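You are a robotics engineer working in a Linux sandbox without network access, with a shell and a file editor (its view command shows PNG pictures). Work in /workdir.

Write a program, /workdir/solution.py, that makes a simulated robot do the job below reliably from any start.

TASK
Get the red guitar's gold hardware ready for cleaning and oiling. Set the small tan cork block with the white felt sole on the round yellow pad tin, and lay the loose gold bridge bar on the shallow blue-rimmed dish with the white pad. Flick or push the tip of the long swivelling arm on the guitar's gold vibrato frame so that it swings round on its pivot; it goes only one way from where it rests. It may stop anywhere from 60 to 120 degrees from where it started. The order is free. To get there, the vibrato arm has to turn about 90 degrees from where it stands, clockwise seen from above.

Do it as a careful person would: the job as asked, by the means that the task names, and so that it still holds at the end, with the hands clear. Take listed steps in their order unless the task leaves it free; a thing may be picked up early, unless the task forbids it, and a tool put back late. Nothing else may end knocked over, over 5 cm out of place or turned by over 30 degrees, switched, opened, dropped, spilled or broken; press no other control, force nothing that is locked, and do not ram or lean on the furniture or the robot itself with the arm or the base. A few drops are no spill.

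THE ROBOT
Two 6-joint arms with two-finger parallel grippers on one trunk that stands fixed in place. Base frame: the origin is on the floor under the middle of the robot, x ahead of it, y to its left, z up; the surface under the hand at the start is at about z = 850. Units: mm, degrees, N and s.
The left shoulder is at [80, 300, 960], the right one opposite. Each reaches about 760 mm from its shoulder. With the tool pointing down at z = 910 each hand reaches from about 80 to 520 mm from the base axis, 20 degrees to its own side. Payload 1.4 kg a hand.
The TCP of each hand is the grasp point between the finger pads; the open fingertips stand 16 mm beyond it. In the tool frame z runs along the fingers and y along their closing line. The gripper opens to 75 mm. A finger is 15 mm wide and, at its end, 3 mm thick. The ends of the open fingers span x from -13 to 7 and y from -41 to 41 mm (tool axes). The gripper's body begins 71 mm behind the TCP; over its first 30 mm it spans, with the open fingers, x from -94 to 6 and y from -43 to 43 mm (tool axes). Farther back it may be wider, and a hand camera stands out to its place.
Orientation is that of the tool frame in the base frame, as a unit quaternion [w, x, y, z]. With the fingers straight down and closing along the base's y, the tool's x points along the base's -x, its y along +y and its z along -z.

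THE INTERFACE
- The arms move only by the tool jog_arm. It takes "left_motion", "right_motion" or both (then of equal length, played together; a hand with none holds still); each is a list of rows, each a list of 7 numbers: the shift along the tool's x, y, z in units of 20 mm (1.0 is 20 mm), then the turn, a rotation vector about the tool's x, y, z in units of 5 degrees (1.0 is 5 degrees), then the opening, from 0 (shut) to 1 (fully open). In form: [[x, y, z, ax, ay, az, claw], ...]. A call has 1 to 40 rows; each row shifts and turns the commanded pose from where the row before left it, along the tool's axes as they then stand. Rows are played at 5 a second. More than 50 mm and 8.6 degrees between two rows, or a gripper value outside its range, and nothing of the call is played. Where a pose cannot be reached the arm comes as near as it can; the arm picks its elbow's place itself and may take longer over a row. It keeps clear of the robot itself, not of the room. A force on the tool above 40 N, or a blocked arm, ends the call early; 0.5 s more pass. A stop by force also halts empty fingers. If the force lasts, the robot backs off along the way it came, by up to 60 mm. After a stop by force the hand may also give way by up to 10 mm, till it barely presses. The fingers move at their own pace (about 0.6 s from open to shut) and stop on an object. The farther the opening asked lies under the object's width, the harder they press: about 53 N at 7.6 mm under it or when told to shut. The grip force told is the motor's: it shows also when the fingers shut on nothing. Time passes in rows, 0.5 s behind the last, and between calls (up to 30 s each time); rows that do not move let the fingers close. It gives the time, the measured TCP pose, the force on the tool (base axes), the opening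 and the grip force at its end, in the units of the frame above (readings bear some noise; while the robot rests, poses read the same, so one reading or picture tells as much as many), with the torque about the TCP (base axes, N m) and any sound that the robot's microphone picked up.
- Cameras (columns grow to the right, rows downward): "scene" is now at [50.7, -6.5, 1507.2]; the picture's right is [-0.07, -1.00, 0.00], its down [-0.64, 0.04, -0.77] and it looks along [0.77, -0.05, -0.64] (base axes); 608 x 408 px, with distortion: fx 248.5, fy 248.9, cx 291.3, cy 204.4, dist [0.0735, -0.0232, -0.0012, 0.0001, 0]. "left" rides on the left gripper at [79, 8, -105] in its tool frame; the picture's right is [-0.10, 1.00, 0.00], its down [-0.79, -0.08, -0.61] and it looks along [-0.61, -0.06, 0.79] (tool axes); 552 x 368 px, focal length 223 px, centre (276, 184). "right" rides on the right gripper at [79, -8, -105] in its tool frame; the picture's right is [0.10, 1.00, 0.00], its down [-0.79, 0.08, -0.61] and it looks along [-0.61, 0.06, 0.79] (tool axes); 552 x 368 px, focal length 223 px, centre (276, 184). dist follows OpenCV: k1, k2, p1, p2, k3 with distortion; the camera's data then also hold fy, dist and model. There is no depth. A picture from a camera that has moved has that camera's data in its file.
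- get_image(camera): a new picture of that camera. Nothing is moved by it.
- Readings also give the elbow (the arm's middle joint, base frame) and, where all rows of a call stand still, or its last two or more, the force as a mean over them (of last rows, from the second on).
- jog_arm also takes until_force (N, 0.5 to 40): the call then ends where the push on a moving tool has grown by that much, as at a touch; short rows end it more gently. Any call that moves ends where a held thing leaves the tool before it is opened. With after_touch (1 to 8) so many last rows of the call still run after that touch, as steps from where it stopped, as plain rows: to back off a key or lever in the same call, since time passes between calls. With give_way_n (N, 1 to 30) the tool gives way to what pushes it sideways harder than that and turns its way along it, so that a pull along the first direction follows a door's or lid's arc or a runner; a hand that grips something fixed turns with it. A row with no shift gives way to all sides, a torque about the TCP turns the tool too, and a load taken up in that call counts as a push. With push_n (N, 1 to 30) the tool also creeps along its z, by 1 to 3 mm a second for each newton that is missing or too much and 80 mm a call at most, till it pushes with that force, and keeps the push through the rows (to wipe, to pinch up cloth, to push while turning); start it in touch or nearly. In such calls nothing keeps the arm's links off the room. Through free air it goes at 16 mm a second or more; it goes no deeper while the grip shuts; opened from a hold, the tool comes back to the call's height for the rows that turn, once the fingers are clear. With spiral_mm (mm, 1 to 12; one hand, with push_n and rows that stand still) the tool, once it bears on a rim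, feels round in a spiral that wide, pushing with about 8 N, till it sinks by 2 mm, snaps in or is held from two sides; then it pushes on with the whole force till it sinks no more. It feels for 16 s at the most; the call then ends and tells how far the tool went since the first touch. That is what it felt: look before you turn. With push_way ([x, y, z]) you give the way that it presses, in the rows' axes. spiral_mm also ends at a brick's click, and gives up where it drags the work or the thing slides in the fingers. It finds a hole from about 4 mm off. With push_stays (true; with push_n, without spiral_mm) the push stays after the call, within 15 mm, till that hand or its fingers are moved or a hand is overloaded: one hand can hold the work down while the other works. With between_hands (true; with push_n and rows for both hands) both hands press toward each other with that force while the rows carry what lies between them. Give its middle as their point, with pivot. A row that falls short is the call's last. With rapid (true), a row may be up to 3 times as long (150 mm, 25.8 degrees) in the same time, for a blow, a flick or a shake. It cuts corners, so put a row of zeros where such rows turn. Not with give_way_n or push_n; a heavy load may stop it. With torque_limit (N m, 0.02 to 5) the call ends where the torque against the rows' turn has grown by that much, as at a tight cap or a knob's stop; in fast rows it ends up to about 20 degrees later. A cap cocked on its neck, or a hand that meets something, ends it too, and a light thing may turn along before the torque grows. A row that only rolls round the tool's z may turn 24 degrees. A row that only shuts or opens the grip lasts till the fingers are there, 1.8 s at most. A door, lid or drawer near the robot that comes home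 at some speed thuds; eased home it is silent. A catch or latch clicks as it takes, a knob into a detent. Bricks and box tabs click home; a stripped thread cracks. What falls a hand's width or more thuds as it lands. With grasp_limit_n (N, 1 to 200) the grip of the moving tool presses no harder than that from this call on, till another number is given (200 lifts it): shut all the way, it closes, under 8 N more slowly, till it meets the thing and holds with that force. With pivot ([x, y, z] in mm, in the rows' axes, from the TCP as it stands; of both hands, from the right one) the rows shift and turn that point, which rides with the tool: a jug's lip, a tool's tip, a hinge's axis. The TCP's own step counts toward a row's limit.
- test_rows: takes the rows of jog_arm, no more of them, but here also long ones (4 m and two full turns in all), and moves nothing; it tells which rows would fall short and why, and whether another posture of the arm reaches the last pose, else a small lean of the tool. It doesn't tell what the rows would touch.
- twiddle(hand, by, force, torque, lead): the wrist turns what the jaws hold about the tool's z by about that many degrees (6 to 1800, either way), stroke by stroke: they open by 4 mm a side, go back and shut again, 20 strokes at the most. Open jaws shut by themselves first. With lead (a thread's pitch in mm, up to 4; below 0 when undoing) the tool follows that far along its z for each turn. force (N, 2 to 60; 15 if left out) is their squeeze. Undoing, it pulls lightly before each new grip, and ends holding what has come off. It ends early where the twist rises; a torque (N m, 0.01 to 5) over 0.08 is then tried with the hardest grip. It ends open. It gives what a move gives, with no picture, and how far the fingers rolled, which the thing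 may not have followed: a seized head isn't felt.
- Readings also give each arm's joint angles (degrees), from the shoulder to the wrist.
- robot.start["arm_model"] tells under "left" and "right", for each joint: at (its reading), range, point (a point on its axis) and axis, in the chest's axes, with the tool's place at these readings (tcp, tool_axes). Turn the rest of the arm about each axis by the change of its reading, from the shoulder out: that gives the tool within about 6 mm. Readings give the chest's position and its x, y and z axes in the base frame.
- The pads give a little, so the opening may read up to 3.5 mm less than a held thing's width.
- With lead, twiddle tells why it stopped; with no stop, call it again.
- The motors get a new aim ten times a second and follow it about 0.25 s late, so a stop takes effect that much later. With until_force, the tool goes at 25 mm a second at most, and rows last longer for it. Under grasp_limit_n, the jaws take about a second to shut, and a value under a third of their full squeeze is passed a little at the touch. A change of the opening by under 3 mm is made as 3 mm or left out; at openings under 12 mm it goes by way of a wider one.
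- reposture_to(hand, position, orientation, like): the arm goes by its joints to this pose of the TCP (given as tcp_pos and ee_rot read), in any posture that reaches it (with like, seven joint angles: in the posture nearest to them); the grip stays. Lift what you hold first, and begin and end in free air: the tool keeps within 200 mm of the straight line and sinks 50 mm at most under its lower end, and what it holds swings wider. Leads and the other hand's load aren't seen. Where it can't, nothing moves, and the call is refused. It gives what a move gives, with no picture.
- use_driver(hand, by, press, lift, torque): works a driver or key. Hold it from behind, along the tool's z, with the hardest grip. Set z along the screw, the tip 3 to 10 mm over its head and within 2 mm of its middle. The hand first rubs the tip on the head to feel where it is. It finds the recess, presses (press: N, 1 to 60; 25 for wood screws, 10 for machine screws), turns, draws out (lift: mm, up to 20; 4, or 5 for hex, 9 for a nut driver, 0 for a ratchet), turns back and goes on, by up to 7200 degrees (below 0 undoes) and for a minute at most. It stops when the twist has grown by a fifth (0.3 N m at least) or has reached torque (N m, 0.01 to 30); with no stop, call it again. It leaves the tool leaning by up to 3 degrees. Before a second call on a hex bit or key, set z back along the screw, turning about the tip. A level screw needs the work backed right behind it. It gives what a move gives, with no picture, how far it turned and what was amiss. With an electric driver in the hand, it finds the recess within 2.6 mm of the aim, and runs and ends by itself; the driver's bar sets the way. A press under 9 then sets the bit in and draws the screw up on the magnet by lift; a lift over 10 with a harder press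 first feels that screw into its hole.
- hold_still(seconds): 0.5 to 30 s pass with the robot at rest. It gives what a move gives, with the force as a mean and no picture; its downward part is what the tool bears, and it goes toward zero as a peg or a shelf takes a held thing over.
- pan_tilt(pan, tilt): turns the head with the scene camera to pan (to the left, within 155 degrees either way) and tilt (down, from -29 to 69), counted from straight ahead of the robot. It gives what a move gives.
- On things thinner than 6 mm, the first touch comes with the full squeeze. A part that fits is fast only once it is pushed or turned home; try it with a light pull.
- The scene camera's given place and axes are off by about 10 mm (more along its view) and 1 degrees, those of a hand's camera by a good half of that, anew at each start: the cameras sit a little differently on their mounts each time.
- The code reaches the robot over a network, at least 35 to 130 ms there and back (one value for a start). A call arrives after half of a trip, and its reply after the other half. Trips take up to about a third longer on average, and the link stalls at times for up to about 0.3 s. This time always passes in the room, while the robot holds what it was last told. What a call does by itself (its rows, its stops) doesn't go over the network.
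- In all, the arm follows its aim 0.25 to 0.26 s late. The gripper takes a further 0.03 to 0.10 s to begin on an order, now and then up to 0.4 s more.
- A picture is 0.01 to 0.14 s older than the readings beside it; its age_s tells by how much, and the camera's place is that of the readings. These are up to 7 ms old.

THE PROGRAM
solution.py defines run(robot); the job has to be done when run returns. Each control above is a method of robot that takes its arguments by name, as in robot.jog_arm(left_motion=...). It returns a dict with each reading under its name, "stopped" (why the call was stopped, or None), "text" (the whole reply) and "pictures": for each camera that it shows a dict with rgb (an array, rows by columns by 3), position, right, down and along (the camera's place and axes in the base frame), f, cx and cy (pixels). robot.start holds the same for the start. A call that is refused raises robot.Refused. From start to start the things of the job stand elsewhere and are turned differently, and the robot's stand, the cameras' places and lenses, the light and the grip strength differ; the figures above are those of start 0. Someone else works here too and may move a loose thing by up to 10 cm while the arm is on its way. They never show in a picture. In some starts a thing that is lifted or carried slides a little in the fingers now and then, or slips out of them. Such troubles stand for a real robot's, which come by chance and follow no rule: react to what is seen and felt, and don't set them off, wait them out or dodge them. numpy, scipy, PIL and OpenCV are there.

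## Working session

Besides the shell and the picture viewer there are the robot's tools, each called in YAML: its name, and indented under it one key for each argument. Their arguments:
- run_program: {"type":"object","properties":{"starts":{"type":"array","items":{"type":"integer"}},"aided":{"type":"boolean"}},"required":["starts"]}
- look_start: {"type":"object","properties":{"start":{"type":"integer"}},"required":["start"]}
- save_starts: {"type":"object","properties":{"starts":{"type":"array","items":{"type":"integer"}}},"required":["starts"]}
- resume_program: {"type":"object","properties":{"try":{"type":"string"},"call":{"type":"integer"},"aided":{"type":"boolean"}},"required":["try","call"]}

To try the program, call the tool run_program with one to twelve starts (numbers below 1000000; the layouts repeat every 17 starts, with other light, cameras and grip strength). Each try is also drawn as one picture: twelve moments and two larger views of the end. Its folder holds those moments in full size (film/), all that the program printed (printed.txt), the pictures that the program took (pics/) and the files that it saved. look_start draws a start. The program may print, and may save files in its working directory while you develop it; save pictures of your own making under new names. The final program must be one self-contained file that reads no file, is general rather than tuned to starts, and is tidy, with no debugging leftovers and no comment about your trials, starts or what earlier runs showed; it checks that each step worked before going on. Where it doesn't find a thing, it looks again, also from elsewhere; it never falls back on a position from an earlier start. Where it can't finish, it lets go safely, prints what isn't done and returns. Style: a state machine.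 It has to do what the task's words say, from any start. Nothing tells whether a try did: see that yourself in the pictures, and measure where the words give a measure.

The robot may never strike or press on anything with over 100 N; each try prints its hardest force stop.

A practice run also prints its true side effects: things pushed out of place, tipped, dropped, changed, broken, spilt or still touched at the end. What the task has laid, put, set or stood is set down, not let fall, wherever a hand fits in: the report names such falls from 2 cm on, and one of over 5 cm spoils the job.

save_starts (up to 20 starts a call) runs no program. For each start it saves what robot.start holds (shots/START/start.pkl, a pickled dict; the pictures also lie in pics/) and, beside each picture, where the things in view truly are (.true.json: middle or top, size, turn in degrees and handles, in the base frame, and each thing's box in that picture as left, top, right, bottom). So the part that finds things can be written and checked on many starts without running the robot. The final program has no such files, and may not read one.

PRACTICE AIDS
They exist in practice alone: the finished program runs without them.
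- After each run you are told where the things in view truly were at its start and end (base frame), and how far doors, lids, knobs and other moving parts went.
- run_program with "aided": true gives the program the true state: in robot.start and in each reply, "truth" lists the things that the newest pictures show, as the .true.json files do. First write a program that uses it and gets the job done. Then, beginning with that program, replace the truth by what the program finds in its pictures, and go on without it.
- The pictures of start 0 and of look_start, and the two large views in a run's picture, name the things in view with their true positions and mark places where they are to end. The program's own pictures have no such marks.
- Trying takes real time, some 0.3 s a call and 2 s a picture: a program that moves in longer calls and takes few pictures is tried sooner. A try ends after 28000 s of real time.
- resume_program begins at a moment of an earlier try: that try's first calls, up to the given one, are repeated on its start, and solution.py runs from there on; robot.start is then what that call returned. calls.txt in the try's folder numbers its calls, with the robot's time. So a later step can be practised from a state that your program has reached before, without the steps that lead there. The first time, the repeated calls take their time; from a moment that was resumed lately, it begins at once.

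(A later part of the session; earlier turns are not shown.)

run_program:
  starts: [2,1,11,5]
  aided: true

```text
start 2: the program ran to its end; ended at 197 s after 147 calls; force stops 0; side effects: none; picture: runs/011_start2/film.png
truly, at the start (base frame, mm): felt polishing block middle [454.0, -133.0, 864.0], turned 45.0 degrees; oil pad tin middle [531.0, -282.0, 856.0], turned 25.0 degrees; gold guitar bridge middle [463.0, -35.0, 857.0], turned -37.0 degrees; alcohol pad dish middle [453.0, 232.0, 856.0], turned -94.0 degrees; vibrato arm middle [813.0, -21.0, 942.0], turned to 0.0 degrees (shut 0.0, open 130.0); guitar pick middle [448.0, -450.0, 851.0], turned -90.0 degrees; guitar pick middle [596.0, -321.0, 851.0], turned 40.0 degrees; gold control knob middle [400.0, -70.0, 857.0], turned -90.0 degrees; gold control knob middle [635.0, 280.0, 857.0], turned -90.0 degrees; gold control knob middle [598.0, 172.0, 857.0], turned -90.0 degrees; gold control knob middle [620.0, 210.0, 857.0], turned -90.0 degrees; soldering block middle [620.0, -485.0, 859.0], turned -90.0 degrees; tone link middle [747.0, 148.0, 905.0]; neck tone pot middle [762.0, 177.0, 914.0], turned -118.0 degrees; meter key middle [742.0, 508.0, 875.0], slid to -0.0 (shut 0.0, open 2.0); gauss meter middle [774.0, 515.0, 863.0], turned -78.0 degrees
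truly, at the end (base frame, mm): felt polishing block middle [529.0, -283.0, 875.0], turned 15.0 degrees; oil pad tin middle [531.0, -282.0, 856.0], turned 25.0 degrees; gold guitar bridge middle [452.0, 233.0, 868.0], turned -16.0 degrees; alcohol pad dish middle [453.0, 232.0, 856.0], turned -94.0 degrees; vibrato arm middle [822.0, 43.0, 942.0], turned to 80.6 degrees (shut 0.0, open 130.0); guitar pick middle [448.0, -450.0, 851.0], turned -90.0 degrees; felt oil dauber middle [610.0, 430.0, 877.0], turned -55.0 degrees; guitar pick middle [596.0, -321.0, 851.0], turned 40.0 degrees; soldering block middle [620.0, -485.0, 859.0], turned -90.0 degrees; gold control knob middle [635.0, 280.0, 857.0], turned -90.0 degrees; gold control knob middle [400.0, -70.0, 857.0], turned -90.0 degrees; gold control knob middle [620.0, 210.0, 857.0], turned -90.0 degrees; guitar pick middle [692.0, -379.0, 853.0], turned 110.0 degrees; gold control knob middle [598.0, 172.0, 857.0], turned -90.0 degrees; brass wool tip cleaner middle [650.0, -670.0, 863.0], turned -90.0 degrees; guitar pick middle [750.0, -397.0, 853.0], turned -15.0 degrees
truly, parts that move: vibrato arm turns from 0 (shut) to 130 (open) degrees: 0 at the start, 0 to 80.6 on the way, 80.6 at the end; meter key slides from 0 (shut) to 2 (open) mm: -0 at the start, -0 to -0 on the way, -0 at the end; neck tone pot shaft turns from 0 (shut) to 300 (open) degrees: 95 at the start, 95 to 95 on the way, 95 at the end; bridge tone pot shaft turns from 0 (shut) to 300 (open) degrees: 205 at the start, 205 to 205 on the way, 205 at the end; vibrato rocker turns from -2 (shut) to 12 (open) degrees: -0 at the start, -0.3 to 0.2 on the way, 0.2 at the end; bridge volume pot shaft turns from 0 (shut) to 300 (open) degrees: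 260 at the start, 260 to 260 on the way, 260 at the end
CaSuChAiPuGaSuChAiPuGaSuChReGrCaPlSuChReGrCaPlSuChFi t 196.7 swing 83

start 1: the program ran to its end; ended at 183 s after 145 calls; force stops 0; side effects: none; picture: runs/011_start1/film.png
truly, at the start (base frame, mm): felt polishing block middle [421.0, -51.0, 864.0], turned -72.0 degrees; oil pad tin middle [501.0, -198.0, 856.0], turned 3.0 degrees; gold guitar bridge middle [508.0, 7.0, 857.0], turned -17.0 degrees; alcohol pad dish middle [447.0, 292.0, 856.0], turned 114.0 degrees; vibrato arm middle [813.0, 79.0, 942.0], turned to 0.0 degrees (shut 0.0, open 130.0); guitar pick middle [448.0, -350.0, 851.0], turned -90.0 degrees; gold control knob middle [598.0, 272.0, 857.0], turned -90.0 degrees; guitar pick middle [596.0, -221.0, 851.0], turned 40.0 degrees; gold control knob middle [620.0, 310.0, 857.0], turned -90.0 degrees; soldering block middle [620.0, -385.0, 859.0], turned -90.0 degrees; gold control knob middle [400.0, 30.0, 857.0], turned -90.0 degrees; guitar pick middle [692.0, -279.0, 853.0], turned 110.0 degrees; felt oil dauber middle [610.0, 530.0, 877.0], turned -55.0 degrees; tone link middle [747.0, 248.0, 905.0]; guitar pick middle [750.0, -297.0, 853.0], turned -15.0 degrees; neck tone pot middle [762.0, 277.0, 914.0], turned -118.0 degrees
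truly, at the end (base frame, mm): felt polishing block middle [500.0, -201.0, 875.0], turned -75.0 degrees; oil pad tin middle [501.0, -198.0, 856.0], turned 3.0 degrees; gold guitar bridge middle [446.0, 292.0, 868.0], turned 15.0 degrees; alcohol pad dish middle [447.0, 292.0, 856.0], turned 114.0 degrees; vibrato arm middle [823.0, 145.0, 942.0], turned to 83.3 degrees (shut 0.0, open 130.0); guitar pick middle [448.0, -350.0, 851.0], turned -90.0 degrees; soldering block middle [620.0, -385.0, 859.0], turned -90.0 degrees; felt oil dauber middle [610.0, 530.0, 877.0], turned -55.0 degrees; gold control knob middle [598.0, 272.0, 857.0], turned -90.0 degrees; gold control knob middle [635.0, 380.0, 857.0], turned -90.0 degrees; gold control knob middle [620.0, 310.0, 857.0], turned -90.0 degrees; guitar pick middle [596.0, -221.0, 851.0], turned 40.0 degrees; brass wool tip cleaner middle [650.0, -570.0, 863.0], turned -90.0 degrees; guitar pick middle [692.0, -279.0, 853.0], turned 110.0 degrees; gold control knob middle [400.0, 30.0, 857.0], turned -90.0 degrees; soldering iron middle [719.0, -470.0, 898.0], turned 180.0 degrees
truly, parts that move: vibrato arm turns from 0 (shut) to 130 (open) degrees: 0 at the start, 0 to 83.3 on the way, 83.3 at the end; bridge tone pot shaft turns from 0 (shut) to 300 (open) degrees: 205 at the start, 205 to 205 on the way, 205 at the end; vibrato rocker turns from -2 (shut) to 12 (open) degrees: -0 at the start, -0.3 to 0.6 on the way, 0.2 at the end; bridge volume pot shaft turns from 0 (shut) to 300 (open) degrees: 260 at the start, 260 to 260 on the way, 260 at the end; neck tone pot shaft turns from 0 (shut) to 300 (open) degrees: 95 at the start, 95 to 95 on the way, 95 at the end
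CaSuChAiPuGaSuChReGrCaPlSuChReGrReReGrCaPlSuChFi t 182.5 swing 85

start 11: the program ran to its end; ended at 182 s after 149 calls; force stops 0; side effects: none; picture: runs/011_start11/film.png
truly, at the start (base frame, mm): felt polishing block middle [510.0, -154.0, 864.0], turned 50.0 degrees; oil pad tin middle [427.0, -270.0, 856.0], turned -66.0 degrees; gold guitar bridge middle [537.0, 20.0, 857.0], turned 126.0 degrees; alcohol pad dish middle [457.0, 222.0, 856.0], turned -27.0 degrees; vibrato arm middle [813.0, 79.0, 942.0], turned to 0.0 degrees (shut 0.0, open 130.0); guitar pick middle [448.0, -350.0, 851.0], turned -90.0 degrees; gold control knob middle [598.0, 272.0, 857.0], turned -90.0 degrees; guitar pick middle [596.0, -221.0, 851.0], turned 40.0 degrees; gold control knob middle [620.0, 310.0, 857.0], turned -90.0 degrees; soldering block middle [620.0, -385.0, 859.0], turned -90.0 degrees; gold control knob middle [635.0, 380.0, 857.0], turned -90.0 degrees; gold control knob middle [400.0, 30.0, 857.0], turned -90.0 degrees; guitar pick middle [692.0, -279.0, 853.0], turned 110.0 degrees; felt oil dauber middle [610.0, 530.0, 877.0], turned -55.0 degrees; tone link middle [747.0, 248.0, 905.0]; guitar pick middle [750.0, -297.0, 853.0], turned -15.0 degrees
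truly, at the end (base frame, mm): felt polishing block middle [423.0, -268.0, 875.0], turned 30.0 degrees; oil pad tin middle [427.0, -270.0, 856.0], turned -66.0 degrees; gold guitar bridge middle [461.0, 221.0, 868.0], turned 150.0 degrees; alcohol pad dish middle [457.0, 222.0, 856.0], turned -27.0 degrees; vibrato arm middle [823.0, 144.0, 942.0], turned to 82.4 degrees (shut 0.0, open 130.0); guitar pick middle [448.0, -350.0, 851.0], turned -90.0 degrees; soldering block middle [620.0, -385.0, 859.0], turned -90.0 degrees; felt oil dauber middle [610.0, 530.0, 877.0], turned -55.0 degrees; gold control knob middle [598.0, 272.0, 857.0], turned -90.0 degrees; gold control knob middle [635.0, 380.0, 857.0], turned -90.0 degrees; gold control knob middle [620.0, 310.0, 857.0], turned -90.0 degrees; guitar pick middle [596.0, -221.0, 851.0], turned 40.0 degrees; brass wool tip cleaner middle [650.0, -570.0, 863.0], turned -90.0 degrees; guitar pick middle [692.0, -279.0, 853.0], turned 110.0 degrees; gold control knob middle [400.0, 30.0, 857.0], turned -90.0 degrees; soldering iron middle [719.0, -470.0, 898.0], turned 180.0 degrees
truly, parts that move: vibrato arm turns from 0 (shut) to 130 (open) degrees: 0 at the start, 0 to 82.4 on the way, 82.4 at the end; bridge tone pot shaft turns from 0 (shut) to 300 (open) degrees: 205 at the start, 205 to 205 on the way, 205 at the end; bridge volume pot shaft turns from 0 (shut) to 300 (open) degrees: 260 at the start, 260 to 260 on the way, 260 at the end; vibrato rocker turns from -2 (shut) to 12 (open) degrees: -0 at the start, -0.2 to 0.4 on the way, 0.2 at the end; neck tone pot shaft turns from 0 (shut) to 300 (open) degrees: 95 at the start, 95 to 95 on the way, 95 at the end
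CaSuChAiPuGaSuChReGrCaPlSuChReGrCaPlSuChFi t 182.3 swing 85

start 5: the program ran to its end; ended at 200 s after 152 calls; force stops 0; side effects: none; picture: runs/011_start5/film.png
truly, at the start (base frame, mm): felt polishing block middle [531.0, -282.0, 864.0], turned 121.0 degrees; oil pad tin middle [381.0, -215.0, 856.0], turned 147.0 degrees; gold guitar bridge middle [498.0, 28.0, 857.0], turned -170.0 degrees; alcohol pad dish middle [377.0, 145.0, 856.0], turned 8.0 degrees; vibrato arm middle [813.0, -21.0, 942.0], turned to 0.0 degrees (shut 0.0, open 130.0); guitar pick middle [448.0, -450.0, 851.0], turned -90.0 degrees; gold control knob middle [635.0, 280.0, 857.0], turned -90.0 degrees; gold control knob middle [598.0, 172.0, 857.0], turned -90.0 degrees; gold control knob middle [620.0, 210.0, 857.0], turned -90.0 degrees; soldering block middle [620.0, -485.0, 859.0], turned -90.0 degrees; brass wool tip cleaner middle [650.0, -670.0, 863.0], turned -90.0 degrees; guitar pick middle [596.0, -321.0, 851.0], turned 40.0 degrees; gold control knob middle [400.0, -70.0, 857.0], turned -90.0 degrees; copper earth claw middle [595.0, -805.0, 854.0], turned -65.0 degrees; tone link middle [747.0, 148.0, 905.0]; neck tone pot middle [762.0, 177.0, 914.0], turned -118.0 degrees
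truly, at the end (base frame, mm): felt polishing block middle [379.0, -215.0, 875.0], turned 135.0 degrees; oil pad tin middle [381.0, -215.0, 856.0], turned 147.0 degrees; gold guitar bridge middle [378.0, 146.0, 868.0], turned -166.0 degrees; alcohol pad dish middle [377.0, 145.0, 856.0], turned 8.0 degrees; vibrato arm middle [823.0, 44.0, 942.0], turned to 82.7 degrees (shut 0.0, open 130.0); guitar pick middle [448.0, -450.0, 851.0], turned -90.0 degrees; felt oil dauber middle [610.0, 430.0, 877.0], turned -55.0 degrees; guitar pick middle [596.0, -321.0, 851.0], turned 40.0 degrees; soldering block middle [620.0, -485.0, 859.0], turned -90.0 degrees; gold control knob middle [635.0, 280.0, 857.0], turned -90.0 degrees; gold control knob middle [400.0, -70.0, 857.0], turned -90.0 degrees; gold control knob middle [620.0, 210.0, 857.0], turned -90.0 degrees; guitar pick middle [692.0, -379.0, 853.0], turned 110.0 degrees; gold control knob middle [598.0, 172.0, 857.0], turned -90.0 degrees; brass wool tip cleaner middle [650.0, -670.0, 863.0], turned -90.0 degrees; guitar pick middle [750.0, -397.0, 853.0], turned -15.0 degrees
truly, parts that move: vibrato arm turns from 0 (shut) to 130 (open) degrees: 0 at the start, 0 to 82.7 on the way, 82.7 at the end; neck tone pot shaft turns from 0 (shut) to 300 (open) degrees: 95 at the start, 95 to 95 on the way, 95 at the end; bridge tone pot shaft turns from 0 (shut) to 300 (open) degrees: 205 at the start, 205 to 205 on the way, 205 at the end; vibrato rocker turns from -2 (shut) to 12 (open) degrees: -0 at the start, -0.4 to 0.4 on the way, 0.2 at the end; bridge volume pot shaft turns from 0 (shut) to 300 (open) degrees: 260 at the start, 260 to 260 on the way, 260 at the end
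CaSuChAiPuGaSuChAiPuGaSuChReGrCaPlSuChReGrCaPlSuChFi t 200.2 swing 84
```

```bash
cd /workdir; ls; wc -l src/*; cat src/60_job.py
```

```text
pics
runs
shots
solution.py
src
start0
tmp
  147 src/10_geom.py
  148 src/15_view.py
  226 src/20_calib.py
  112 src/30_arm.py
  133 src/40_things.py
   63 src/45_vibrato.py
  146 src/50_plan.py
  337 src/60_job.py
 1312 total


# ---------------------------------------------------------------------------- the job

class State(Enum):
    """Each state is the method of Job that has its name; it returns the next state."""
    (CALIBRATE, SURVEY, SEARCH, CHOOSE, AIM, PUSH, GAUGE,
     REACH, GRASP, CARRY, PLACE, FINISH, DONE) = range(13)


BENCH = ((300.0, 625.0), (-560.0, 560.0))
GUITAR_AREA = ((600.0, 1000.0), (-450.0, 450.0))
HEAD_POSES = ((0.0, 46.0), (20.0, 50.0), (-20.0, 50.0), (0.0, 36.0))
# For the left hand: x, y, z, direction, pitch and roll. The right hand mirrors them.
PARK = (330.0, 420.0, 990.0, 20.0, 80.0, 0.0)
SWEEP = ((380.0, 260.0, 960.0, -10.0, 82.0, 0.0), (450.0, 190.0, 950.0, -20.0, 72.0, 45.0),
         (480.0, 130.0, 990.0, -28.0, 55.0, 85.0), (560.0, 170.0, 1030.0, -15.0, 35.0, 40.0),
         (500.0, 230.0, 1000.0, -5.0, 45.0, -10.0), (520.0, 110.0, 950.0, -30.0, 58.0, -30.0),
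         (410.0, 130.0, 990.0, -18.0, 62.0, -80.0))
# Of a true find, in a picture of the head and in one of a hand.
LEAST_CONTRAST = {BLOCK: (0.42, 0.35), BAR: (0.45, 0.32), TIN: (0.28, 0.24), DISH: (0.11, 0.18)}
LOOKALIKES = {BAR: (BLOCK, TIN), TIN: (BLOCK,)}
CENTRED = 14.0                  # how far off its place's middle a thing may end
SWING_AIM, SWING_GOOD = 82.0, (70.0, 112.0)
MOST_TRIES = 8


def station(hand, x, y, z, direction, pitch, roll):
    side = SIDE[hand]
    return aimed((x, side * y, z), side * direction, pitch, side * roll)


def around(pose, radius):
    x, y = pose[:2, 3]
    return (x - radius, x + radius), (y - radius, y + radius)


class Job:
    def __init__(self, robot):
        self.robot = robot
        self.calibration = Calibration(robot.start)
        self.arms = {hand: Arm(robot, hand, self.calibration) for hand in HANDS}
        self.things = {}            # the pose of each kind as last seen
        self.overview = None        # the newest picture of the head
        self.vibrato, self.swing = None, 0.0
        self.tries = Counter()
        self.kind = self.transfer = self.arm = None

    def run(self):
        state = State.CALIBRATE
        while state is not State.DONE:
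            try:
                state = getattr(self, state.name.lower())()
            except self.robot.Refused as refusal:
                print(f"A call was refused: {refusal}")
                state = State.DONE if state is State.FINISH else State.FINISH

    # ------------------------------------------------------------------ seeing

    def look_with_head(self, pan, tilt):
        self.robot.pan_tilt(pan=pan, tilt=tilt)
        picture = self.robot.get_image(camera="scene")["pictures"]["scene"]
        return self.calibration.correct(View("scene", picture))

    def hulls(self, *kinds):
        return [apply(self.things[kind], kind.hull) for kind in kinds if kind in self.things]

    def find(self, kind, view, region, hidden=(), least_visible=0.3):
        """Look for a thing in a view and note its pose; False if it does not show there."""
        hidden = list(hidden) + self.hulls(*LOOKALIKES.get(kind, ()))
        fit = find_thing(kind, view, region, TABLE_Z, hidden)
        base = PLACES.get(kind)
        if base in self.things:
            length, _, height = base.size
            on_top = find_thing(kind, view, around(self.things[base], 25.0), TABLE_Z + height, hidden)
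            if (gap(on_top.pose, self.things[base]) < length / 2 - 5.0
                    and on_top.merit > 0.75 * fit.merit):
                fit = on_top
        if fit.contrast < LEAST_CONTRAST[kind][view.camera in HANDS] or fit.visible < least_visible:
            return False
        self.things[kind] = fit.pose
        return True

    def stayed(self, expected, tolerance):
        """Whether the thing was seen close to a pose; keeps its frame the same way round."""
        seen = self.things[self.kind]
        if seen[:2, 0] @ expected[:2, 0] < 0:
            seen = self.things[self.kind] = seen @ turn(2, 180.0)
        step = step_between(expected, seen)
        return np.linalg.norm(step[:3]) < tolerance and abs(step[5]) < tolerance

    def in_place(self, kind):
        base = PLACES[kind]
        return (kind in self.things and base in self.things
                and gap(self.things[kind], self.things[base]) < CENTRED)

    def free_spot(self):
        """A bare place on the bench that both hands reach."""
        xs, ys = np.meshgrid(np.arange(280.0, 560.0, 4.0), np.arange(-220.0, 220.0, 4.0))
        pixels = self.overview.project(np.dstack([xs, ys, np.full(xs.shape, TABLE_Z + 6.0)]))
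        tints = self.overview.tints
        bare = sample(np.hypot(tints.red, tints.yellow), pixels) < 0.16
        room = 4.0 * cv2.distanceTransform(np.pad(bare, 1).astype(np.uint8), cv2.DIST_L2, 5)
        merit = 10.0 * np.minimum(room[1:-1, 1:-1], 60.0) - np.hypot(xs - 400.0, ys)
        return xs.flat[merit.argmax()], ys.flat[merit.argmax()], TABLE_Z

    # ------------------------------------------------------------------ moving

    def park(self, but=None):
        for hand, arm in self.arms.items():
            if arm is not but and gap(arm.pose, station(hand, *PARK)) > 25.0:
                arm.travel(station(hand, *PARK))

    def plan(self, kind):
        """Straight to the thing's place if one hand can do that, else to where both reach."""
        base, arms, pose = PLACES[kind], self.arms.values(), self.things[kind]
        others = [(other.size, at) for other, at in self.things.items() if other is not kind]
        return (plan_transfer(arms, kind, pose, self.things[base][:3, 3] + base.size[2] * UP, others)
                or plan_transfer(arms, kind, pose, self.free_spot(), others))

    def holding(self):
        return self.arm.opening == 0.0 and abs(self.arm.width - self.transfer.span + 1.0) < 6.0

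    def let_go(self):
        """Set down what is held where it is, open the fingers and rise."""
        arm, transfer = self.arm, self.transfer
        if self.holding():
            foot = (arm.pose @ np.linalg.inv(transfer.grip))[2, 3]
            ground = transfer.goal[2, 3] if gap(arm.pose, transfer.goal) < 40.0 else TABLE_Z
            arm.settle(shift(z=ground - 1.5 - foot) @ arm.pose, 2.5, tries=2, stride=5.0)
        if arm.opening == 0.0:
            arm.grip(transfer.opening)
        foot = (arm.pose @ np.linalg.inv(transfer.grip))[2, 3]
        low = shift(z=TABLE_Z + 5.0 - foot) @ arm.pose
        arm.move(shift(z=CARRY + 10.0) @ low, hover_over(arm, low, HOVER + 10.0), stride=20.0)
        arm.grip(FULL_OPENING)

    # ------------------------------------------------------------------ states: overview

    def calibrate(self):
        """Take pictures from varied postures of both arms and adjust everything to them."""
        calibration = self.calibration
        self.tries["calibration"] += 1
        for arm in self.arms.values():
            arm.move(shift(z=max(0.0, TRAVEL_Z - arm.pose[2, 3])) @ arm.pose)
        self.park()
        for hand, arm in self.arms.items():
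            sighted = calibration.sight_fingers(
                calibration.correct(View(hand, self.robot.start["pictures"][hand], arm.width)))
            for pose in SWEEP:
                arm.travel(shift(x=30.0 * (self.tries["calibration"] - 1)) @ station(hand, *pose))
                view = arm.look()
                sighted = sighted or calibration.sight_fingers(view)
                calibration.add(calibration.correct(view))
            self.park()
        calibration.add(self.look_with_head(*HEAD_POSES[0]))
        if np.median(calibration.solve()) < 20 and self.tries["calibration"] < 2:
            return State.CALIBRATE
        return State.SURVEY

    def survey(self):
        """Find everything afresh with the head; a place under its thing needs no finding."""
        self.park()
        missing = [BLOCK, TIN, BAR, DISH]
        for pan, tilt in HEAD_POSES:
            view = self.overview = self.look_with_head(pan, tilt)
            if self.vibrato is None:
                fit = find_vibrato(view, GUITAR_AREA)
                self.vibrato = fit.pose if fit.contrast > 0.24 else None
            for kind in list(missing):
                covered = any(base is kind and thing not in missing and self.in_place(thing)
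                              for thing, base in PLACES.items())
                if covered or self.find(kind, view, BENCH):
                    missing.remove(kind)
            if not missing and self.vibrato is not None:
                return State.CHOOSE
        for kind in missing:
            self.things.pop(kind, None)
        return State.SEARCH

    def search(self):
        """Look for what the head did not find with the hands' cameras."""
        self.tries["search"] += 1
        if self.tries["search"] > 3:
            return State.CHOOSE
        for (hand, arm), pose in itertools.product(self.arms.items(), SWEEP):
            self.park(but=arm)
            arm.travel(station(hand, *pose))
            view = arm.look()
            if self.vibrato is None:
                fit = find_vibrato(view, GUITAR_AREA)
                self.vibrato = fit.pose if fit.contrast > 0.3 and fit.visible > 0.8 else None
            if all([kind in self.things or self.find(kind, view, BENCH, least_visible=0.8)
                    for kind in (BLOCK, TIN, BAR, DISH)]) and self.vibrato is not None:
                break
        return State.CHOOSE

    def choose(self):
        if self.vibrato is not None and self.swing < SWING_GOOD[0] and self.tries["swing"] < MOST_TRIES:
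            return State.AIM
        for kind in sorted(PLACES, key=lambda kind: self.tries[kind] // 3):
            if (kind in self.things and PLACES[kind] in self.things and not self.in_place(kind)
                    and self.tries[kind] < MOST_TRIES):
                self.kind = kind
                return State.REACH
        return State.FINISH

    def finish(self):
        if self.transfer is not None and self.arm.opening == 0.0:
            self.let_go()
        self.park()
        for kind, base in PLACES.items():
            if not self.in_place(kind):
                print(f"Not done: the {kind.name} is not on the {base.name}.")
        if not SWING_GOOD[0] <= self.swing <= SWING_GOOD[1]:
            print("Not done: the vibrato arm is not seen to stand about 90 degrees round.")
        return State.DONE

    # ------------------------------------------------------------------ states: vibrato arm

    def aim(self):
        """Look at the vibrato from close by, with the hand that reaches its tip best."""
        self.tries["swing"] += 1
        arm = self.arm = min(self.arms.values(),
                             key=lambda one: push_pose(one, self.vibrato, self.swing)[1])
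        self.park(but=arm)
        views, arm.opening = [], PUSH_OPENING
        for pose in vibrato_lookouts(arm.hand, self.vibrato, self.swing):
            arm.travel(pose)
            views.append(arm.look())
            self.calibration.add(views[-1])
        self.calibration.solve()
        fit = refit_vibrato(views, self.vibrato, self.swing)
        self.vibrato = fit.pose
        self.debug = fit.contrast, fit.visible, measure_swing(views, self.vibrato)
        return State.PUSH

    def push(self):
        """Lower the fingers beside the tip and lead it along its arc, as far as they reach."""
        arm = self.arm
        beside, first_stretch = push_pose(arm, self.vibrato, self.swing, aside=14.0)
        arm.move(shift(z=30.0) @ beside, shift(z=-3.0) @ beside, stride=10.0)
        if arm.settle(beside @ shift(9.0), 2.0) < 6.0:
            arm.look()
            for swing in np.linspace(self.swing, SWING_AIM, int((SWING_AIM - self.swing) / 4.0) + 2):
                pose, stretch = push_pose(arm, self.vibrato, swing)
                if stretch > max(0.9, first_stretch + 0.1) or arm.settle(pose, 3.0, 3, 4.0) > 8.0:
                    break
                if int(swing) % 16 < 4: arm.look()
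        away = arm.pose @ shift(-10.0, 0.0, -6.0)
        arm.move(away, away @ shift(z=-28.0), shift(z=30.0) @ away @ shift(z=-28.0), stride=10.0)
        return State.GAUGE

    def gauge(self):
        """Measure how far the arm has swung."""
        arm, views = self.arm, []
        for pose in vibrato_lookouts(arm.hand, self.vibrato, 60.0)[::-1]:
            arm.move(pose)
            views.append(arm.look())
        self.swing, contrast = self.debug = measure_swing(views, self.vibrato)
        arm.opening = FULL_OPENING
        return State.SURVEY

    # ------------------------------------------------------------------ states: pick and place

    def reach(self):
        """Hover over the thing and look at it; plan anew if it is not where it was."""
        kind = self.kind
        self.tries[kind] += 1
        self.transfer, expected = self.plan(kind), self.things[kind]
        if self.transfer is None or self.tries[kind] > MOST_TRIES:
            return State.SURVEY
        arm = self.arm = self.arms[self.transfer.hand]
        self.park(but=arm)
        arm.travel(hover_over(arm, expected @ self.transfer.grip, HOVER))
        if not self.find(kind, arm.look(), around(expected, 120.0)):
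            return State.SURVEY
        return State.GRASP if self.stayed(expected, 10.0) else State.REACH

    def grasp(self):
        """Look once more from just above the thing, then go down and grip it."""
        arm, kind, transfer = self.arm, self.kind, self.transfer
        expected = self.things[kind]
        arm.settle(shift(z=kind.size[2] - kind.pinch + 10.0) @ expected @ transfer.grip, 3.0, stride=15.0)
        if not (self.find(kind, arm.look(), around(expected, 30.0)) and self.stayed(expected, 6.0)):
            self.let_go()
            return State.REACH
        arm.opening = transfer.opening
        if arm.settle(self.things[kind] @ transfer.grip, stride=6.0) < 6.0:
            arm.grip(0.0)
            if self.holding():
                transfer.grip = np.linalg.solve(self.things[kind], arm.pose)
                return State.CARRY
        self.let_go()
        return State.SURVEY

    def carry(self):
        """Carry the thing low over the bench, so that a slip does no harm."""
        arm, transfer = self.arm, self.transfer
        ends = arm.pose, transfer.goal @ transfer.grip
        path, lift = carry_path(arm.hand, *ends, 0.0), CARRY
        for other, pose in self.things.items():
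            if other is not self.kind and min(gap(pose, step) for step in path) < 100.0:
                lift = max(lift, pose[2, 3] - TABLE_Z + other.size[2] + 13.0)
        path = carry_path(arm.hand, *ends, TABLE_Z + lift + transfer.grip[2, 3])
        if arm.settle(path[0], 4.0, 2, stride=12.0) < 12.0 and self.holding():
            if arm.move(*path[1:], stride=20.0) and self.holding():
                return State.PLACE
        self.let_go()
        return State.SURVEY

    def place(self):
        """Check that the place is still there, centre the thing over it and set it down."""
        arm, kind, transfer, base = self.arm, self.kind, self.transfer, PLACES[self.kind]
        if transfer.goal[2, 3] > TABLE_Z:
            view = arm.look()
            self.things[kind] = view.tool @ np.linalg.inv(transfer.grip)
            if not (self.find(base, view, around(transfer.goal, 20.0), self.hulls(kind))
                    or self.find(base, view, around(transfer.goal, 120.0), self.hulls(kind))):
                self.find(base, self.look_with_head(*HEAD_POSES[0]), around(transfer.goal, 120.0))
            moved = shift(*(self.things[base] - transfer.goal)[:2, 3]) @ transfer.goal
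            if gap(moved, transfer.goal) < 15.0:
                transfer.goal = moved
            elif np.isfinite(strain(arm, moved @ transfer.grip)) and self.tries[kind] < MOST_TRIES:
                self.tries[kind] += 1
                transfer.goal = moved
                return State.CARRY
            else:
                transfer.goal[2, 3] = TABLE_Z
        arm.settle(shift(z=8.0) @ transfer.goal @ transfer.grip, 3.0, 3)
        self.let_go()
        self.things[kind] = transfer.goal
        return State.SURVEY


def run(robot):
    Job(robot).run()
```

```bash
cd /workdir; cat src/10_geom.py src/15_view.py src/30_arm.py
```

```text
"""Set the cork block on the pad tin, lay the bridge bar on the dish, swing the vibrato arm.

The arms' readings are some degrees off, so the program first calibrates both arms and all
cameras against each other from a few pictures. It then finds each thing by fitting its
shape to the pictures, and a state machine picks, places, pushes and checks.

Units are mm and degrees. A pose is a 4x4 matrix in the base frame.
"""
import itertools
from collections import Counter
from dataclasses import dataclass
from enum import Enum
from functools import cached_property

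import cv2
import numpy as np
from scipy.spatial.transform import Rotation

HANDS = ("left", "right")
SIDE = {"left": 1.0, "right": -1.0}
TABLE_Z = 850.0
TRAVEL_Z = TABLE_Z + 100.0
UP = np.array([0.0, 0.0, 1.0])


# ---------------------------------------------------------------------------- poses

def shift(x=0.0, y=0.0, z=0.0):
    pose = np.eye(4)
    pose[:3, 3] = x, y, z
    return pose


def turn(axis, angle):
    """Rotation about the x (0), y (1) or z (2) axis."""
    i, j = (axis + 1) % 3, (axis + 2) % 3
    c, s = np.cos(np.radians(angle)), np.sin(np.radians(angle))
    pose = np.eye(4)
    pose[i, i], pose[i, j], pose[j, i], pose[j, j] = c, -s, s, c
    return pose


def pose_from(step):
    """The pose of a shift and a rotation vector, six numbers."""
    pose = shift(*step[:3])
    pose[:3, :3] = Rotation.from_rotvec(np.radians(step[3:])).as_matrix()
    return pose


def step_between(a, b):
    """Shift and rotation vector that lead from pose a to pose b, in the axes of a."""
    step = np.linalg.solve(a, b)
    return np.r_[step[:3, 3], np.degrees(Rotation.from_matrix(step[:3, :3]).as_rotvec())]


def apply(pose, points):
    return np.asarray(points, float) @ pose[:3, :3].T + pose[:3, 3]


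def gap(a, b):
    """The level distance between two poses."""
    return np.linalg.norm((a - b)[:2, 3])


def heading(vector):
    return np.degrees(np.arctan2(vector[1], vector[0]))


def wrap(angle):
    return (angle + 180.0) % 360.0 - 180.0


def ramp(value, low, high):
    return np.clip((value - low) / (high - low), 0.0, 1.0)


def box(xs, ys, zs):
    return np.array(list(itertools.product(xs, ys, zs)), float)


# ---------------------------------------------------------------------------- arm geometry
# Joints: swivel, shoulder, elbow (0 is straight), wrist pitch, wrist yaw, roll.

UPPER_ARM, FOREARM, WRIST_LINK, SHOULDER_LINK = 264.0, 252.3, 74.0, 20.0
TOOL_OFFSET = shift(43.7, 0.0, 166.6)
JOINT_AXES = (2, 1, 1, 1, 2, 0)
JOINT_LINKS = (SHOULDER_LINK, UPPER_ARM, FOREARM, WRIST_LINK, 0.0, 0.0)
JOINT_LOW = np.array([-100.0, -170.0, 7.0, -70.0, -80.0, -114.0])
JOINT_HIGH = np.array([100.0, 20.0, 150.0, 98.0, 80.0, 114.0])
FINGERTIP = 16.0
FULL_OPENING = 75.0


def arm_base(hand):
    return np.array([60.0, 300.0 * SIDE[hand], 960.0])


def joint_frames(hand, joints):
    """The frame of each joint, then the tool's pose."""
    frames, frame = [], shift(*arm_base(hand))
    for axis, link, angle in zip(JOINT_AXES, JOINT_LINKS, joints):
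        frame = frame @ turn(axis, angle)
        frames.append(frame)
        frame = frame @ shift(link)
    return frames + [frame @ turn(1, 90.0) @ TOOL_OFFSET]


def forward(hand, joints):
    return joint_frames(hand, joints)[-1]


def inverse(hand, pose):
    """Joints for a tool pose; the elbow comes out straight where it is beyond reach."""
    wrist = apply(pose, -TOOL_OFFSET[:3, 3]) - arm_base(hand)
    swivel = heading(wrist)
    x_axis, _, z_axis = (turn(2, -swivel) @ pose)[:3, :3].T
    pitch = np.arctan2(-z_axis[2], z_axis[0])
    unrolled = np.array([-np.sin(pitch), 0.0, -np.cos(pitch)])
    roll = np.arctan2(x_axis @ np.cross(z_axis, unrolled), x_axis @ unrolled)
    out = np.hypot(wrist[0], wrist[1]) - SHOULDER_LINK - WRIST_LINK * np.cos(pitch)
    up = wrist[2] + WRIST_LINK * np.sin(pitch)
    cosine = (out ** 2 + up ** 2 - UPPER_ARM ** 2 - FOREARM ** 2) / (2 * UPPER_ARM * FOREARM)
    elbow = np.arccos(np.clip(cosine, -1.0, 1.0))
    shoulder = -np.arctan2(up, out) - np.arctan2(FOREARM * np.sin(elbow),
                                                 UPPER_ARM + FOREARM * np.cos(elbow))
    yaw = np.arcsin(np.clip(z_axis[1], -1.0, 1.0))
    return np.r_[swivel, np.degrees([shoulder, elbow, pitch - shoulder - elbow, yaw, roll])]


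def joint_margin(joints):
    """Degrees left to the nearest joint limit."""
    return min((joints - JOINT_LOW).min(), (JOINT_HIGH - joints).min())


def aimed(position, direction, pitch, roll=0.0):
    """A tool pose that points along a compass direction, pitched down from the level."""
    return shift(*position) @ turn(2, direction) @ turn(1, pitch + 90.0) @ turn(2, roll)


def gripper_hulls(opening):
    """Convex parts that enclose the gripper, in the tool frame."""
    hulls = [box((-94, 8), (-50, 50), (-115, -68))]
    for side in (-1.0, 1.0):
        inner = opening / 2
        hulls.append(np.r_[box((-5, 7), (inner, inner + 3), (FINGERTIP,)),
                           box((-80, 7), (inner, inner + 24), (-72, -52))] * (1, side, 1))
    return hulls


# ---------------------------------------------------------------------------- pictures

@dataclass
class Tints:
    """A picture's colours against its plain grey, with some allowance for overexposure."""
    red: np.ndarray     # log of red over green
    yellow: np.ndarray  # log of green over blue
    bright: np.ndarray  # log of green
    warmth: np.ndarray  # saturation toward orange
    hue: np.ndarray     # of warm colours: 0 is red brown, 0.25 tan and 0.7 yellow


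class View:
    """One picture. Its pose is the corrected one, set by the calibration."""

    def __init__(self, camera, picture, opening=None):
        self.camera, self.opening = camera, opening
        self.rgb = np.ascontiguousarray(picture["rgb"][..., :3], np.uint8)
        self.shape = self.rgb.shape[:2]
        self.focal = np.array([picture["f"], picture.get("fy") or picture["f"]], float)
        self.centre = np.array([picture["cx"], picture["cy"]], float) - 0.5
        dist = picture.get("dist")
        self.dist = np.zeros(5) if dist is None else np.array(dist, float)
        axes = np.array([picture["right"], picture["down"], picture["along"]], float).T
        self.told = shift(*picture["position"])
        self.told[:3, :3] = Rotation.from_matrix(axes).as_matrix()
        self.pose = self.told
        self.joints = self.tool = None
        self.play = np.zeros(6)
        self.clear = np.ones(self.shape, bool)

    @cached_property
    def tints(self):
        levels = np.log(cv2.GaussianBlur(self.rgb.astype(np.float32), (0, 0), 0.6) + 10.0)
        tints = np.dstack([-np.diff(levels, axis=2), levels[..., 1]])
        plain = (self.clear & (np.abs(tints[..., :2]).max(2) < 0.3)
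                 & (self.rgb.min(2) > 60) & (self.rgb.max(2) < 250))
        grey = np.median(tints[plain], axis=0) if plain.any() else np.float32([0.0, 0.0, 5.0])
        red, yellow, bright = np.moveaxis(tints - grey, 2, 0)
        red_glare, glare, _ = np.moveaxis(ramp(levels, np.log(225.0), np.log(255.0)), 2, 0)
        warmth = yellow + 0.5 * red
        hue = (yellow - red) / np.maximum(warmth, 0.2)
        return Tints(red, yellow, bright + 0.5 * glare, warmth,
                     hue - 0.5 * red_glare * np.clip(hue - 0.25, 0.0, 0.8))

    def score(self, look):
        """How much each pixel has a look, from 0 to 1; NaN where it is hidden."""
        return np.where(self.clear, look(self.tints), np.nan).astype(np.float32)

    def project(self, points):
        """Pixels of points in the base frame; those behind the camera land far outside."""
        local = (np.asarray(points, float) - self.pose[:3, 3]) @ self.pose[:3, :3]
        flat = np.clip(local[..., :2] / np.maximum(local[..., 2:], 1e-3), -8.0, 8.0)
        if self.dist.any():
            x, y = flat[..., 0], flat[..., 1]
            k1, k2, p1, p2, k3 = self.dist
            r2 = np.minimum(x * x + y * y, 2.5)
            gain = 1 + r2 * (k1 + r2 * (k2 + r2 * k3))
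            flat = np.stack([x * gain + 2 * p1 * x * y + p2 * (r2 + 2 * x * x),
                             y * gain + 2 * p2 * x * y + p1 * (r2 + 2 * y * y)], -1)
        return flat * self.focal + self.centre

    def rays(self, pixels):
        """Undistorted image-plane coordinates of pixels."""
        matrix = np.eye(3)
        matrix[[0, 1], [0, 1]], matrix[:2, 2] = self.focal, self.centre
        return cv2.undistortPoints(pixels.reshape(-1, 1, 2), matrix, self.dist).reshape(-1, 2)

    def covered_by(self, hulls, margin):
        """The pixels that convex bodies cover, with a margin."""
        covered = np.zeros(self.shape, np.uint8)
        for hull in hulls:
            corners = cv2.convexHull(self.project(hull).round().astype(np.int32))
            cv2.fillConvexPoly(covered, corners, 1)
            cv2.polylines(covered, [corners], True, 1, 2 * margin)
        return covered > 0

    def outline(self, hull, count):
        """Evenly spread pixels on the outline of a convex body, and the outward normals."""
        corners = cv2.convexHull(self.project(hull).astype(np.float32))[:, 0]
        sides = np.concatenate([corners[1:], corners[:1]]) - corners
        lengths = np.hypot(sides[:, 0], sides[:, 1]) + 1e-6
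        ends = np.cumsum(lengths)
        along = (np.arange(count) + 0.5) / count * ends[-1]
        side = np.searchsorted(ends, along)
        way = sides[side] / lengths[side, None]
        return (corners[side] + way * (along - ends[side] + lengths[side])[:, None],
                way[:, ::-1] * (1.0, -1.0))


def sample(image, pixels):
    """An image's values at pixels (rows by columns by 2); NaN outside of it."""
    return cv2.remap(image, pixels.astype(np.float32), None, cv2.INTER_LINEAR,
                     borderMode=cv2.BORDER_CONSTANT, borderValue=np.nan)


def edge_contrast(view, score, parts, pose, width=1.0):
    """How much higher a score is just inside a shape's outlines than just outside of them.

    A part is a convex hull and a number of probes, negative for a hole. There is one value
    for each probe, NaN where it is hidden.
    """
    probes = [view.outline(apply(pose, hull), abs(count)) for hull, count in parts]
    pixels = np.concatenate([at for at, _ in probes])
    normals = np.concatenate([out * np.sign(count) for (_, out), (_, count) in zip(probes, parts)])
    offsets = width * np.array([-2.0, -0.8, 0.8, 2.0])[:, None, None]
    values = sample(score, pixels + offsets * normals)
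    return (values[0] + values[1] - values[2] - values[3]) / 2


def climb(merit, start, steps, widths=(3.0, 1.6, 1.0, 1.0, 1.0)):
    """Maximise merit(values, probe width) by a pattern search with halving steps."""
    best, moves = np.array(start, float), np.diag(np.array(steps, float))
    moves = moves[np.flatnonzero(steps)]
    moves = np.concatenate([moves, [a + sign * b for a, b in itertools.combinations(moves, 2)
                                    for sign in (1, -1)] or moves[:0]])
    for width in widths:
        value = merit(best, width)
        for _ in range(12):
            before = value
            for move in np.concatenate([moves, -moves]):
                tried = merit(best + move, width)
                if tried > value:
                    best, value = best + move, tried
            if value == before:
                break
        moves = moves / 2
    return best


FINGER_ENDS = [(np.r_[box((-4.0, 6.5), (37.5, 40.0), (15.0,)),
                      box((-21.0, 5.7), (37.5, 44.8), (-6.0,))] * (1, side, 1), 60)
               for side in (-1.0, 1.0)]


def find_fingers(view, tool):
    """The shift, in the tool's axes, at which the open fingers show in a hand picture."""
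    darkness = -np.log(cv2.cvtColor(view.rgb, cv2.COLOR_RGB2GRAY).astype(np.float32) + 10.0)

    def merit(offset, width):
        contrast = edge_contrast(view, darkness, FINGER_ENDS, tool @ shift(*offset), width)
        return np.nanmean(np.tanh(contrast))

    grid = [(x, y, 0.0) for x in range(-20, 21, 4) for y in range(-16, 17, 4)]
    offset = climb(merit, max(grid, key=lambda guess: merit(guess, 3.0)), (2.0, 2.0, 2.0))
    return offset, merit(offset, 1.0)


# ---------------------------------------------------------------------------- arms

class Arm:
    """Moves one arm between true poses."""

    LAG = np.array([0.2, 0.65, 0.45, 0.45, 0.3, 0.4])   # how far friction holds each joint back
    MOST_LEAD = np.array([1.2, 1.5, 1.2, 1.5, 3.0, 1.0])

    def __init__(self, robot, hand, calibration):
        self.robot, self.hand, self.calibration = robot, hand, calibration
        self.reply = robot.start
        self.command = read_pose(robot.start, hand)
        self.opening = FULL_OPENING

    @property
    def reading(self):
        return read_pose(self.reply, self.hand)

    @property
    def pose(self):
        return self.calibration.true_of(self.hand, self.reading)

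    @property
    def width(self):
        return self.reply[self.hand + "_gripper_width"]

    def read_joints(self, pose):
        """The joints as they read at a true pose."""
        return inverse(self.hand, self.calibration.reading_of(self.hand, pose))

    def margin(self, pose):
        """Degrees to the nearest joint limit, for the true joints and the read ones."""
        return min(joint_margin(inverse(self.hand, pose)), joint_margin(self.read_joints(pose)))

    def _play(self, commands, **options):
        """Play one row for each commanded pose; False if the arm was stopped on the way."""
        for first in range(0, len(commands), 40):
            poses = [self.command] + commands[first:first + 40]
            rows = [(step_between(a, b) / [20, 20, 20, 5, 5, 5]).tolist()
                    + [self.opening / FULL_OPENING] for a, b in zip(poses, poses[1:])]
            self.reply = self.robot.jog_arm(**{self.hand + "_motion": rows}, **options)
            if self.reply["stopped"] or "out of reach" in self.reply["text"]:
                self.command = self.reading
                return False
            self.command = poses[-1]
        return True

    def _commands(self, path):
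        """Commanded joints for a path of read joints; each joint is led by its lag."""
        lead = inverse(self.hand, self.command) - path[0]
        most = np.clip(np.abs(lead), self.LAG, self.MOST_LEAD)
        low, high = np.where(lead < 0, -most, -self.LAG), np.where(lead > 0, most, self.LAG)
        commands = [path[0] + lead]
        for before, joints in zip(path, path[1:]):
            lead = np.clip(lead + 4.0 * (joints - before), low, high)
            commands.append(np.clip(joints + lead, JOINT_LOW, JOINT_HIGH))
        return np.array(commands)

    def move(self, *poses, stride=40.0, **options):
        """Pass through poses by the joints, at most stride mm a row.

        A nearly straight elbow is moved slowly, as the hand would swing otherwise.
        """
        corners = [inverse(self.hand, self.reading)] + [
            np.clip(self.read_joints(pose), JOINT_LOW, JOINT_HIGH) for pose in poses]
        path = self._commands(np.concatenate(
            [np.linspace(a, b, 8, endpoint=False) for a, b in zip(corners, corners[1:])]
            + [corners[-1:]]))
        tools = [forward(self.hand, joints) for joints in path]
        steps = np.array([step_between(a, b) for a, b in zip(tools, tools[1:])])
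        elbow = np.array([min(joints[2], inverse(self.hand, self.calibration.true_of(self.hand, tool))[2])
                          for joints, tool in zip(path, tools)])
        rows = np.max([np.linalg.norm(steps[:, :3], axis=1) / stride,
                       np.linalg.norm(steps[:, 3:], axis=1) / 7.5,
                       np.abs(np.diff(elbow)) / np.maximum((elbow[1:] - 8.0) / 7.0, 1.0)], axis=0)
        clock = np.r_[0.0, np.cumsum(rows + 1e-6)]
        ticks = np.linspace(0.0, clock[-1], int(np.ceil(clock[-1])) + 1)[1:]
        joints = np.array([np.interp(ticks, clock, column) for column in path.T]).T
        return self._play([forward(self.hand, q) for q in joints], **options)

    def travel(self, pose):
        """Go to a pose in free air, keeping the TCP high on the way."""
        way = []
        if gap(pose, self.pose) > 60.0:
            for joints in np.linspace(inverse(self.hand, self.pose), inverse(self.hand, pose), 6)[1:-1]:
                tcp = forward(self.hand, joints)[:3, 3]
                reach = np.linalg.norm((tcp - arm_base(self.hand))[:2])
                joints[1] -= np.degrees(max(0.0, TRAVEL_Z - tcp[2]) / reach)
                way.append(forward(self.hand, joints))
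        return self.move(*way, pose)

    def miss(self, pose):
        return np.linalg.norm((pose - self.pose)[:3, 3])

    def settle(self, pose, tolerance=2.0, tries=4, stride=8.0):
        """Move to a pose until the tool is close to it; returns the rest in mm."""
        for _ in range(tries):
            if self.miss(pose) < tolerance or not self.move(pose, stride=stride):
                break
        return self.miss(pose)

    def grip(self, opening):
        """Open or shut the fingers and wait for them, with the arm at ease where it is."""
        self.opening = opening
        at_ease = self.reading @ pose_from(0.3 * step_between(self.reading, self.command))
        return self._play([at_ease] * 3)

    def look(self):
        picture = self.robot.get_image(camera=self.hand)["pictures"][self.hand]
        return self.calibration.correct(View(self.hand, picture, self.width))
```

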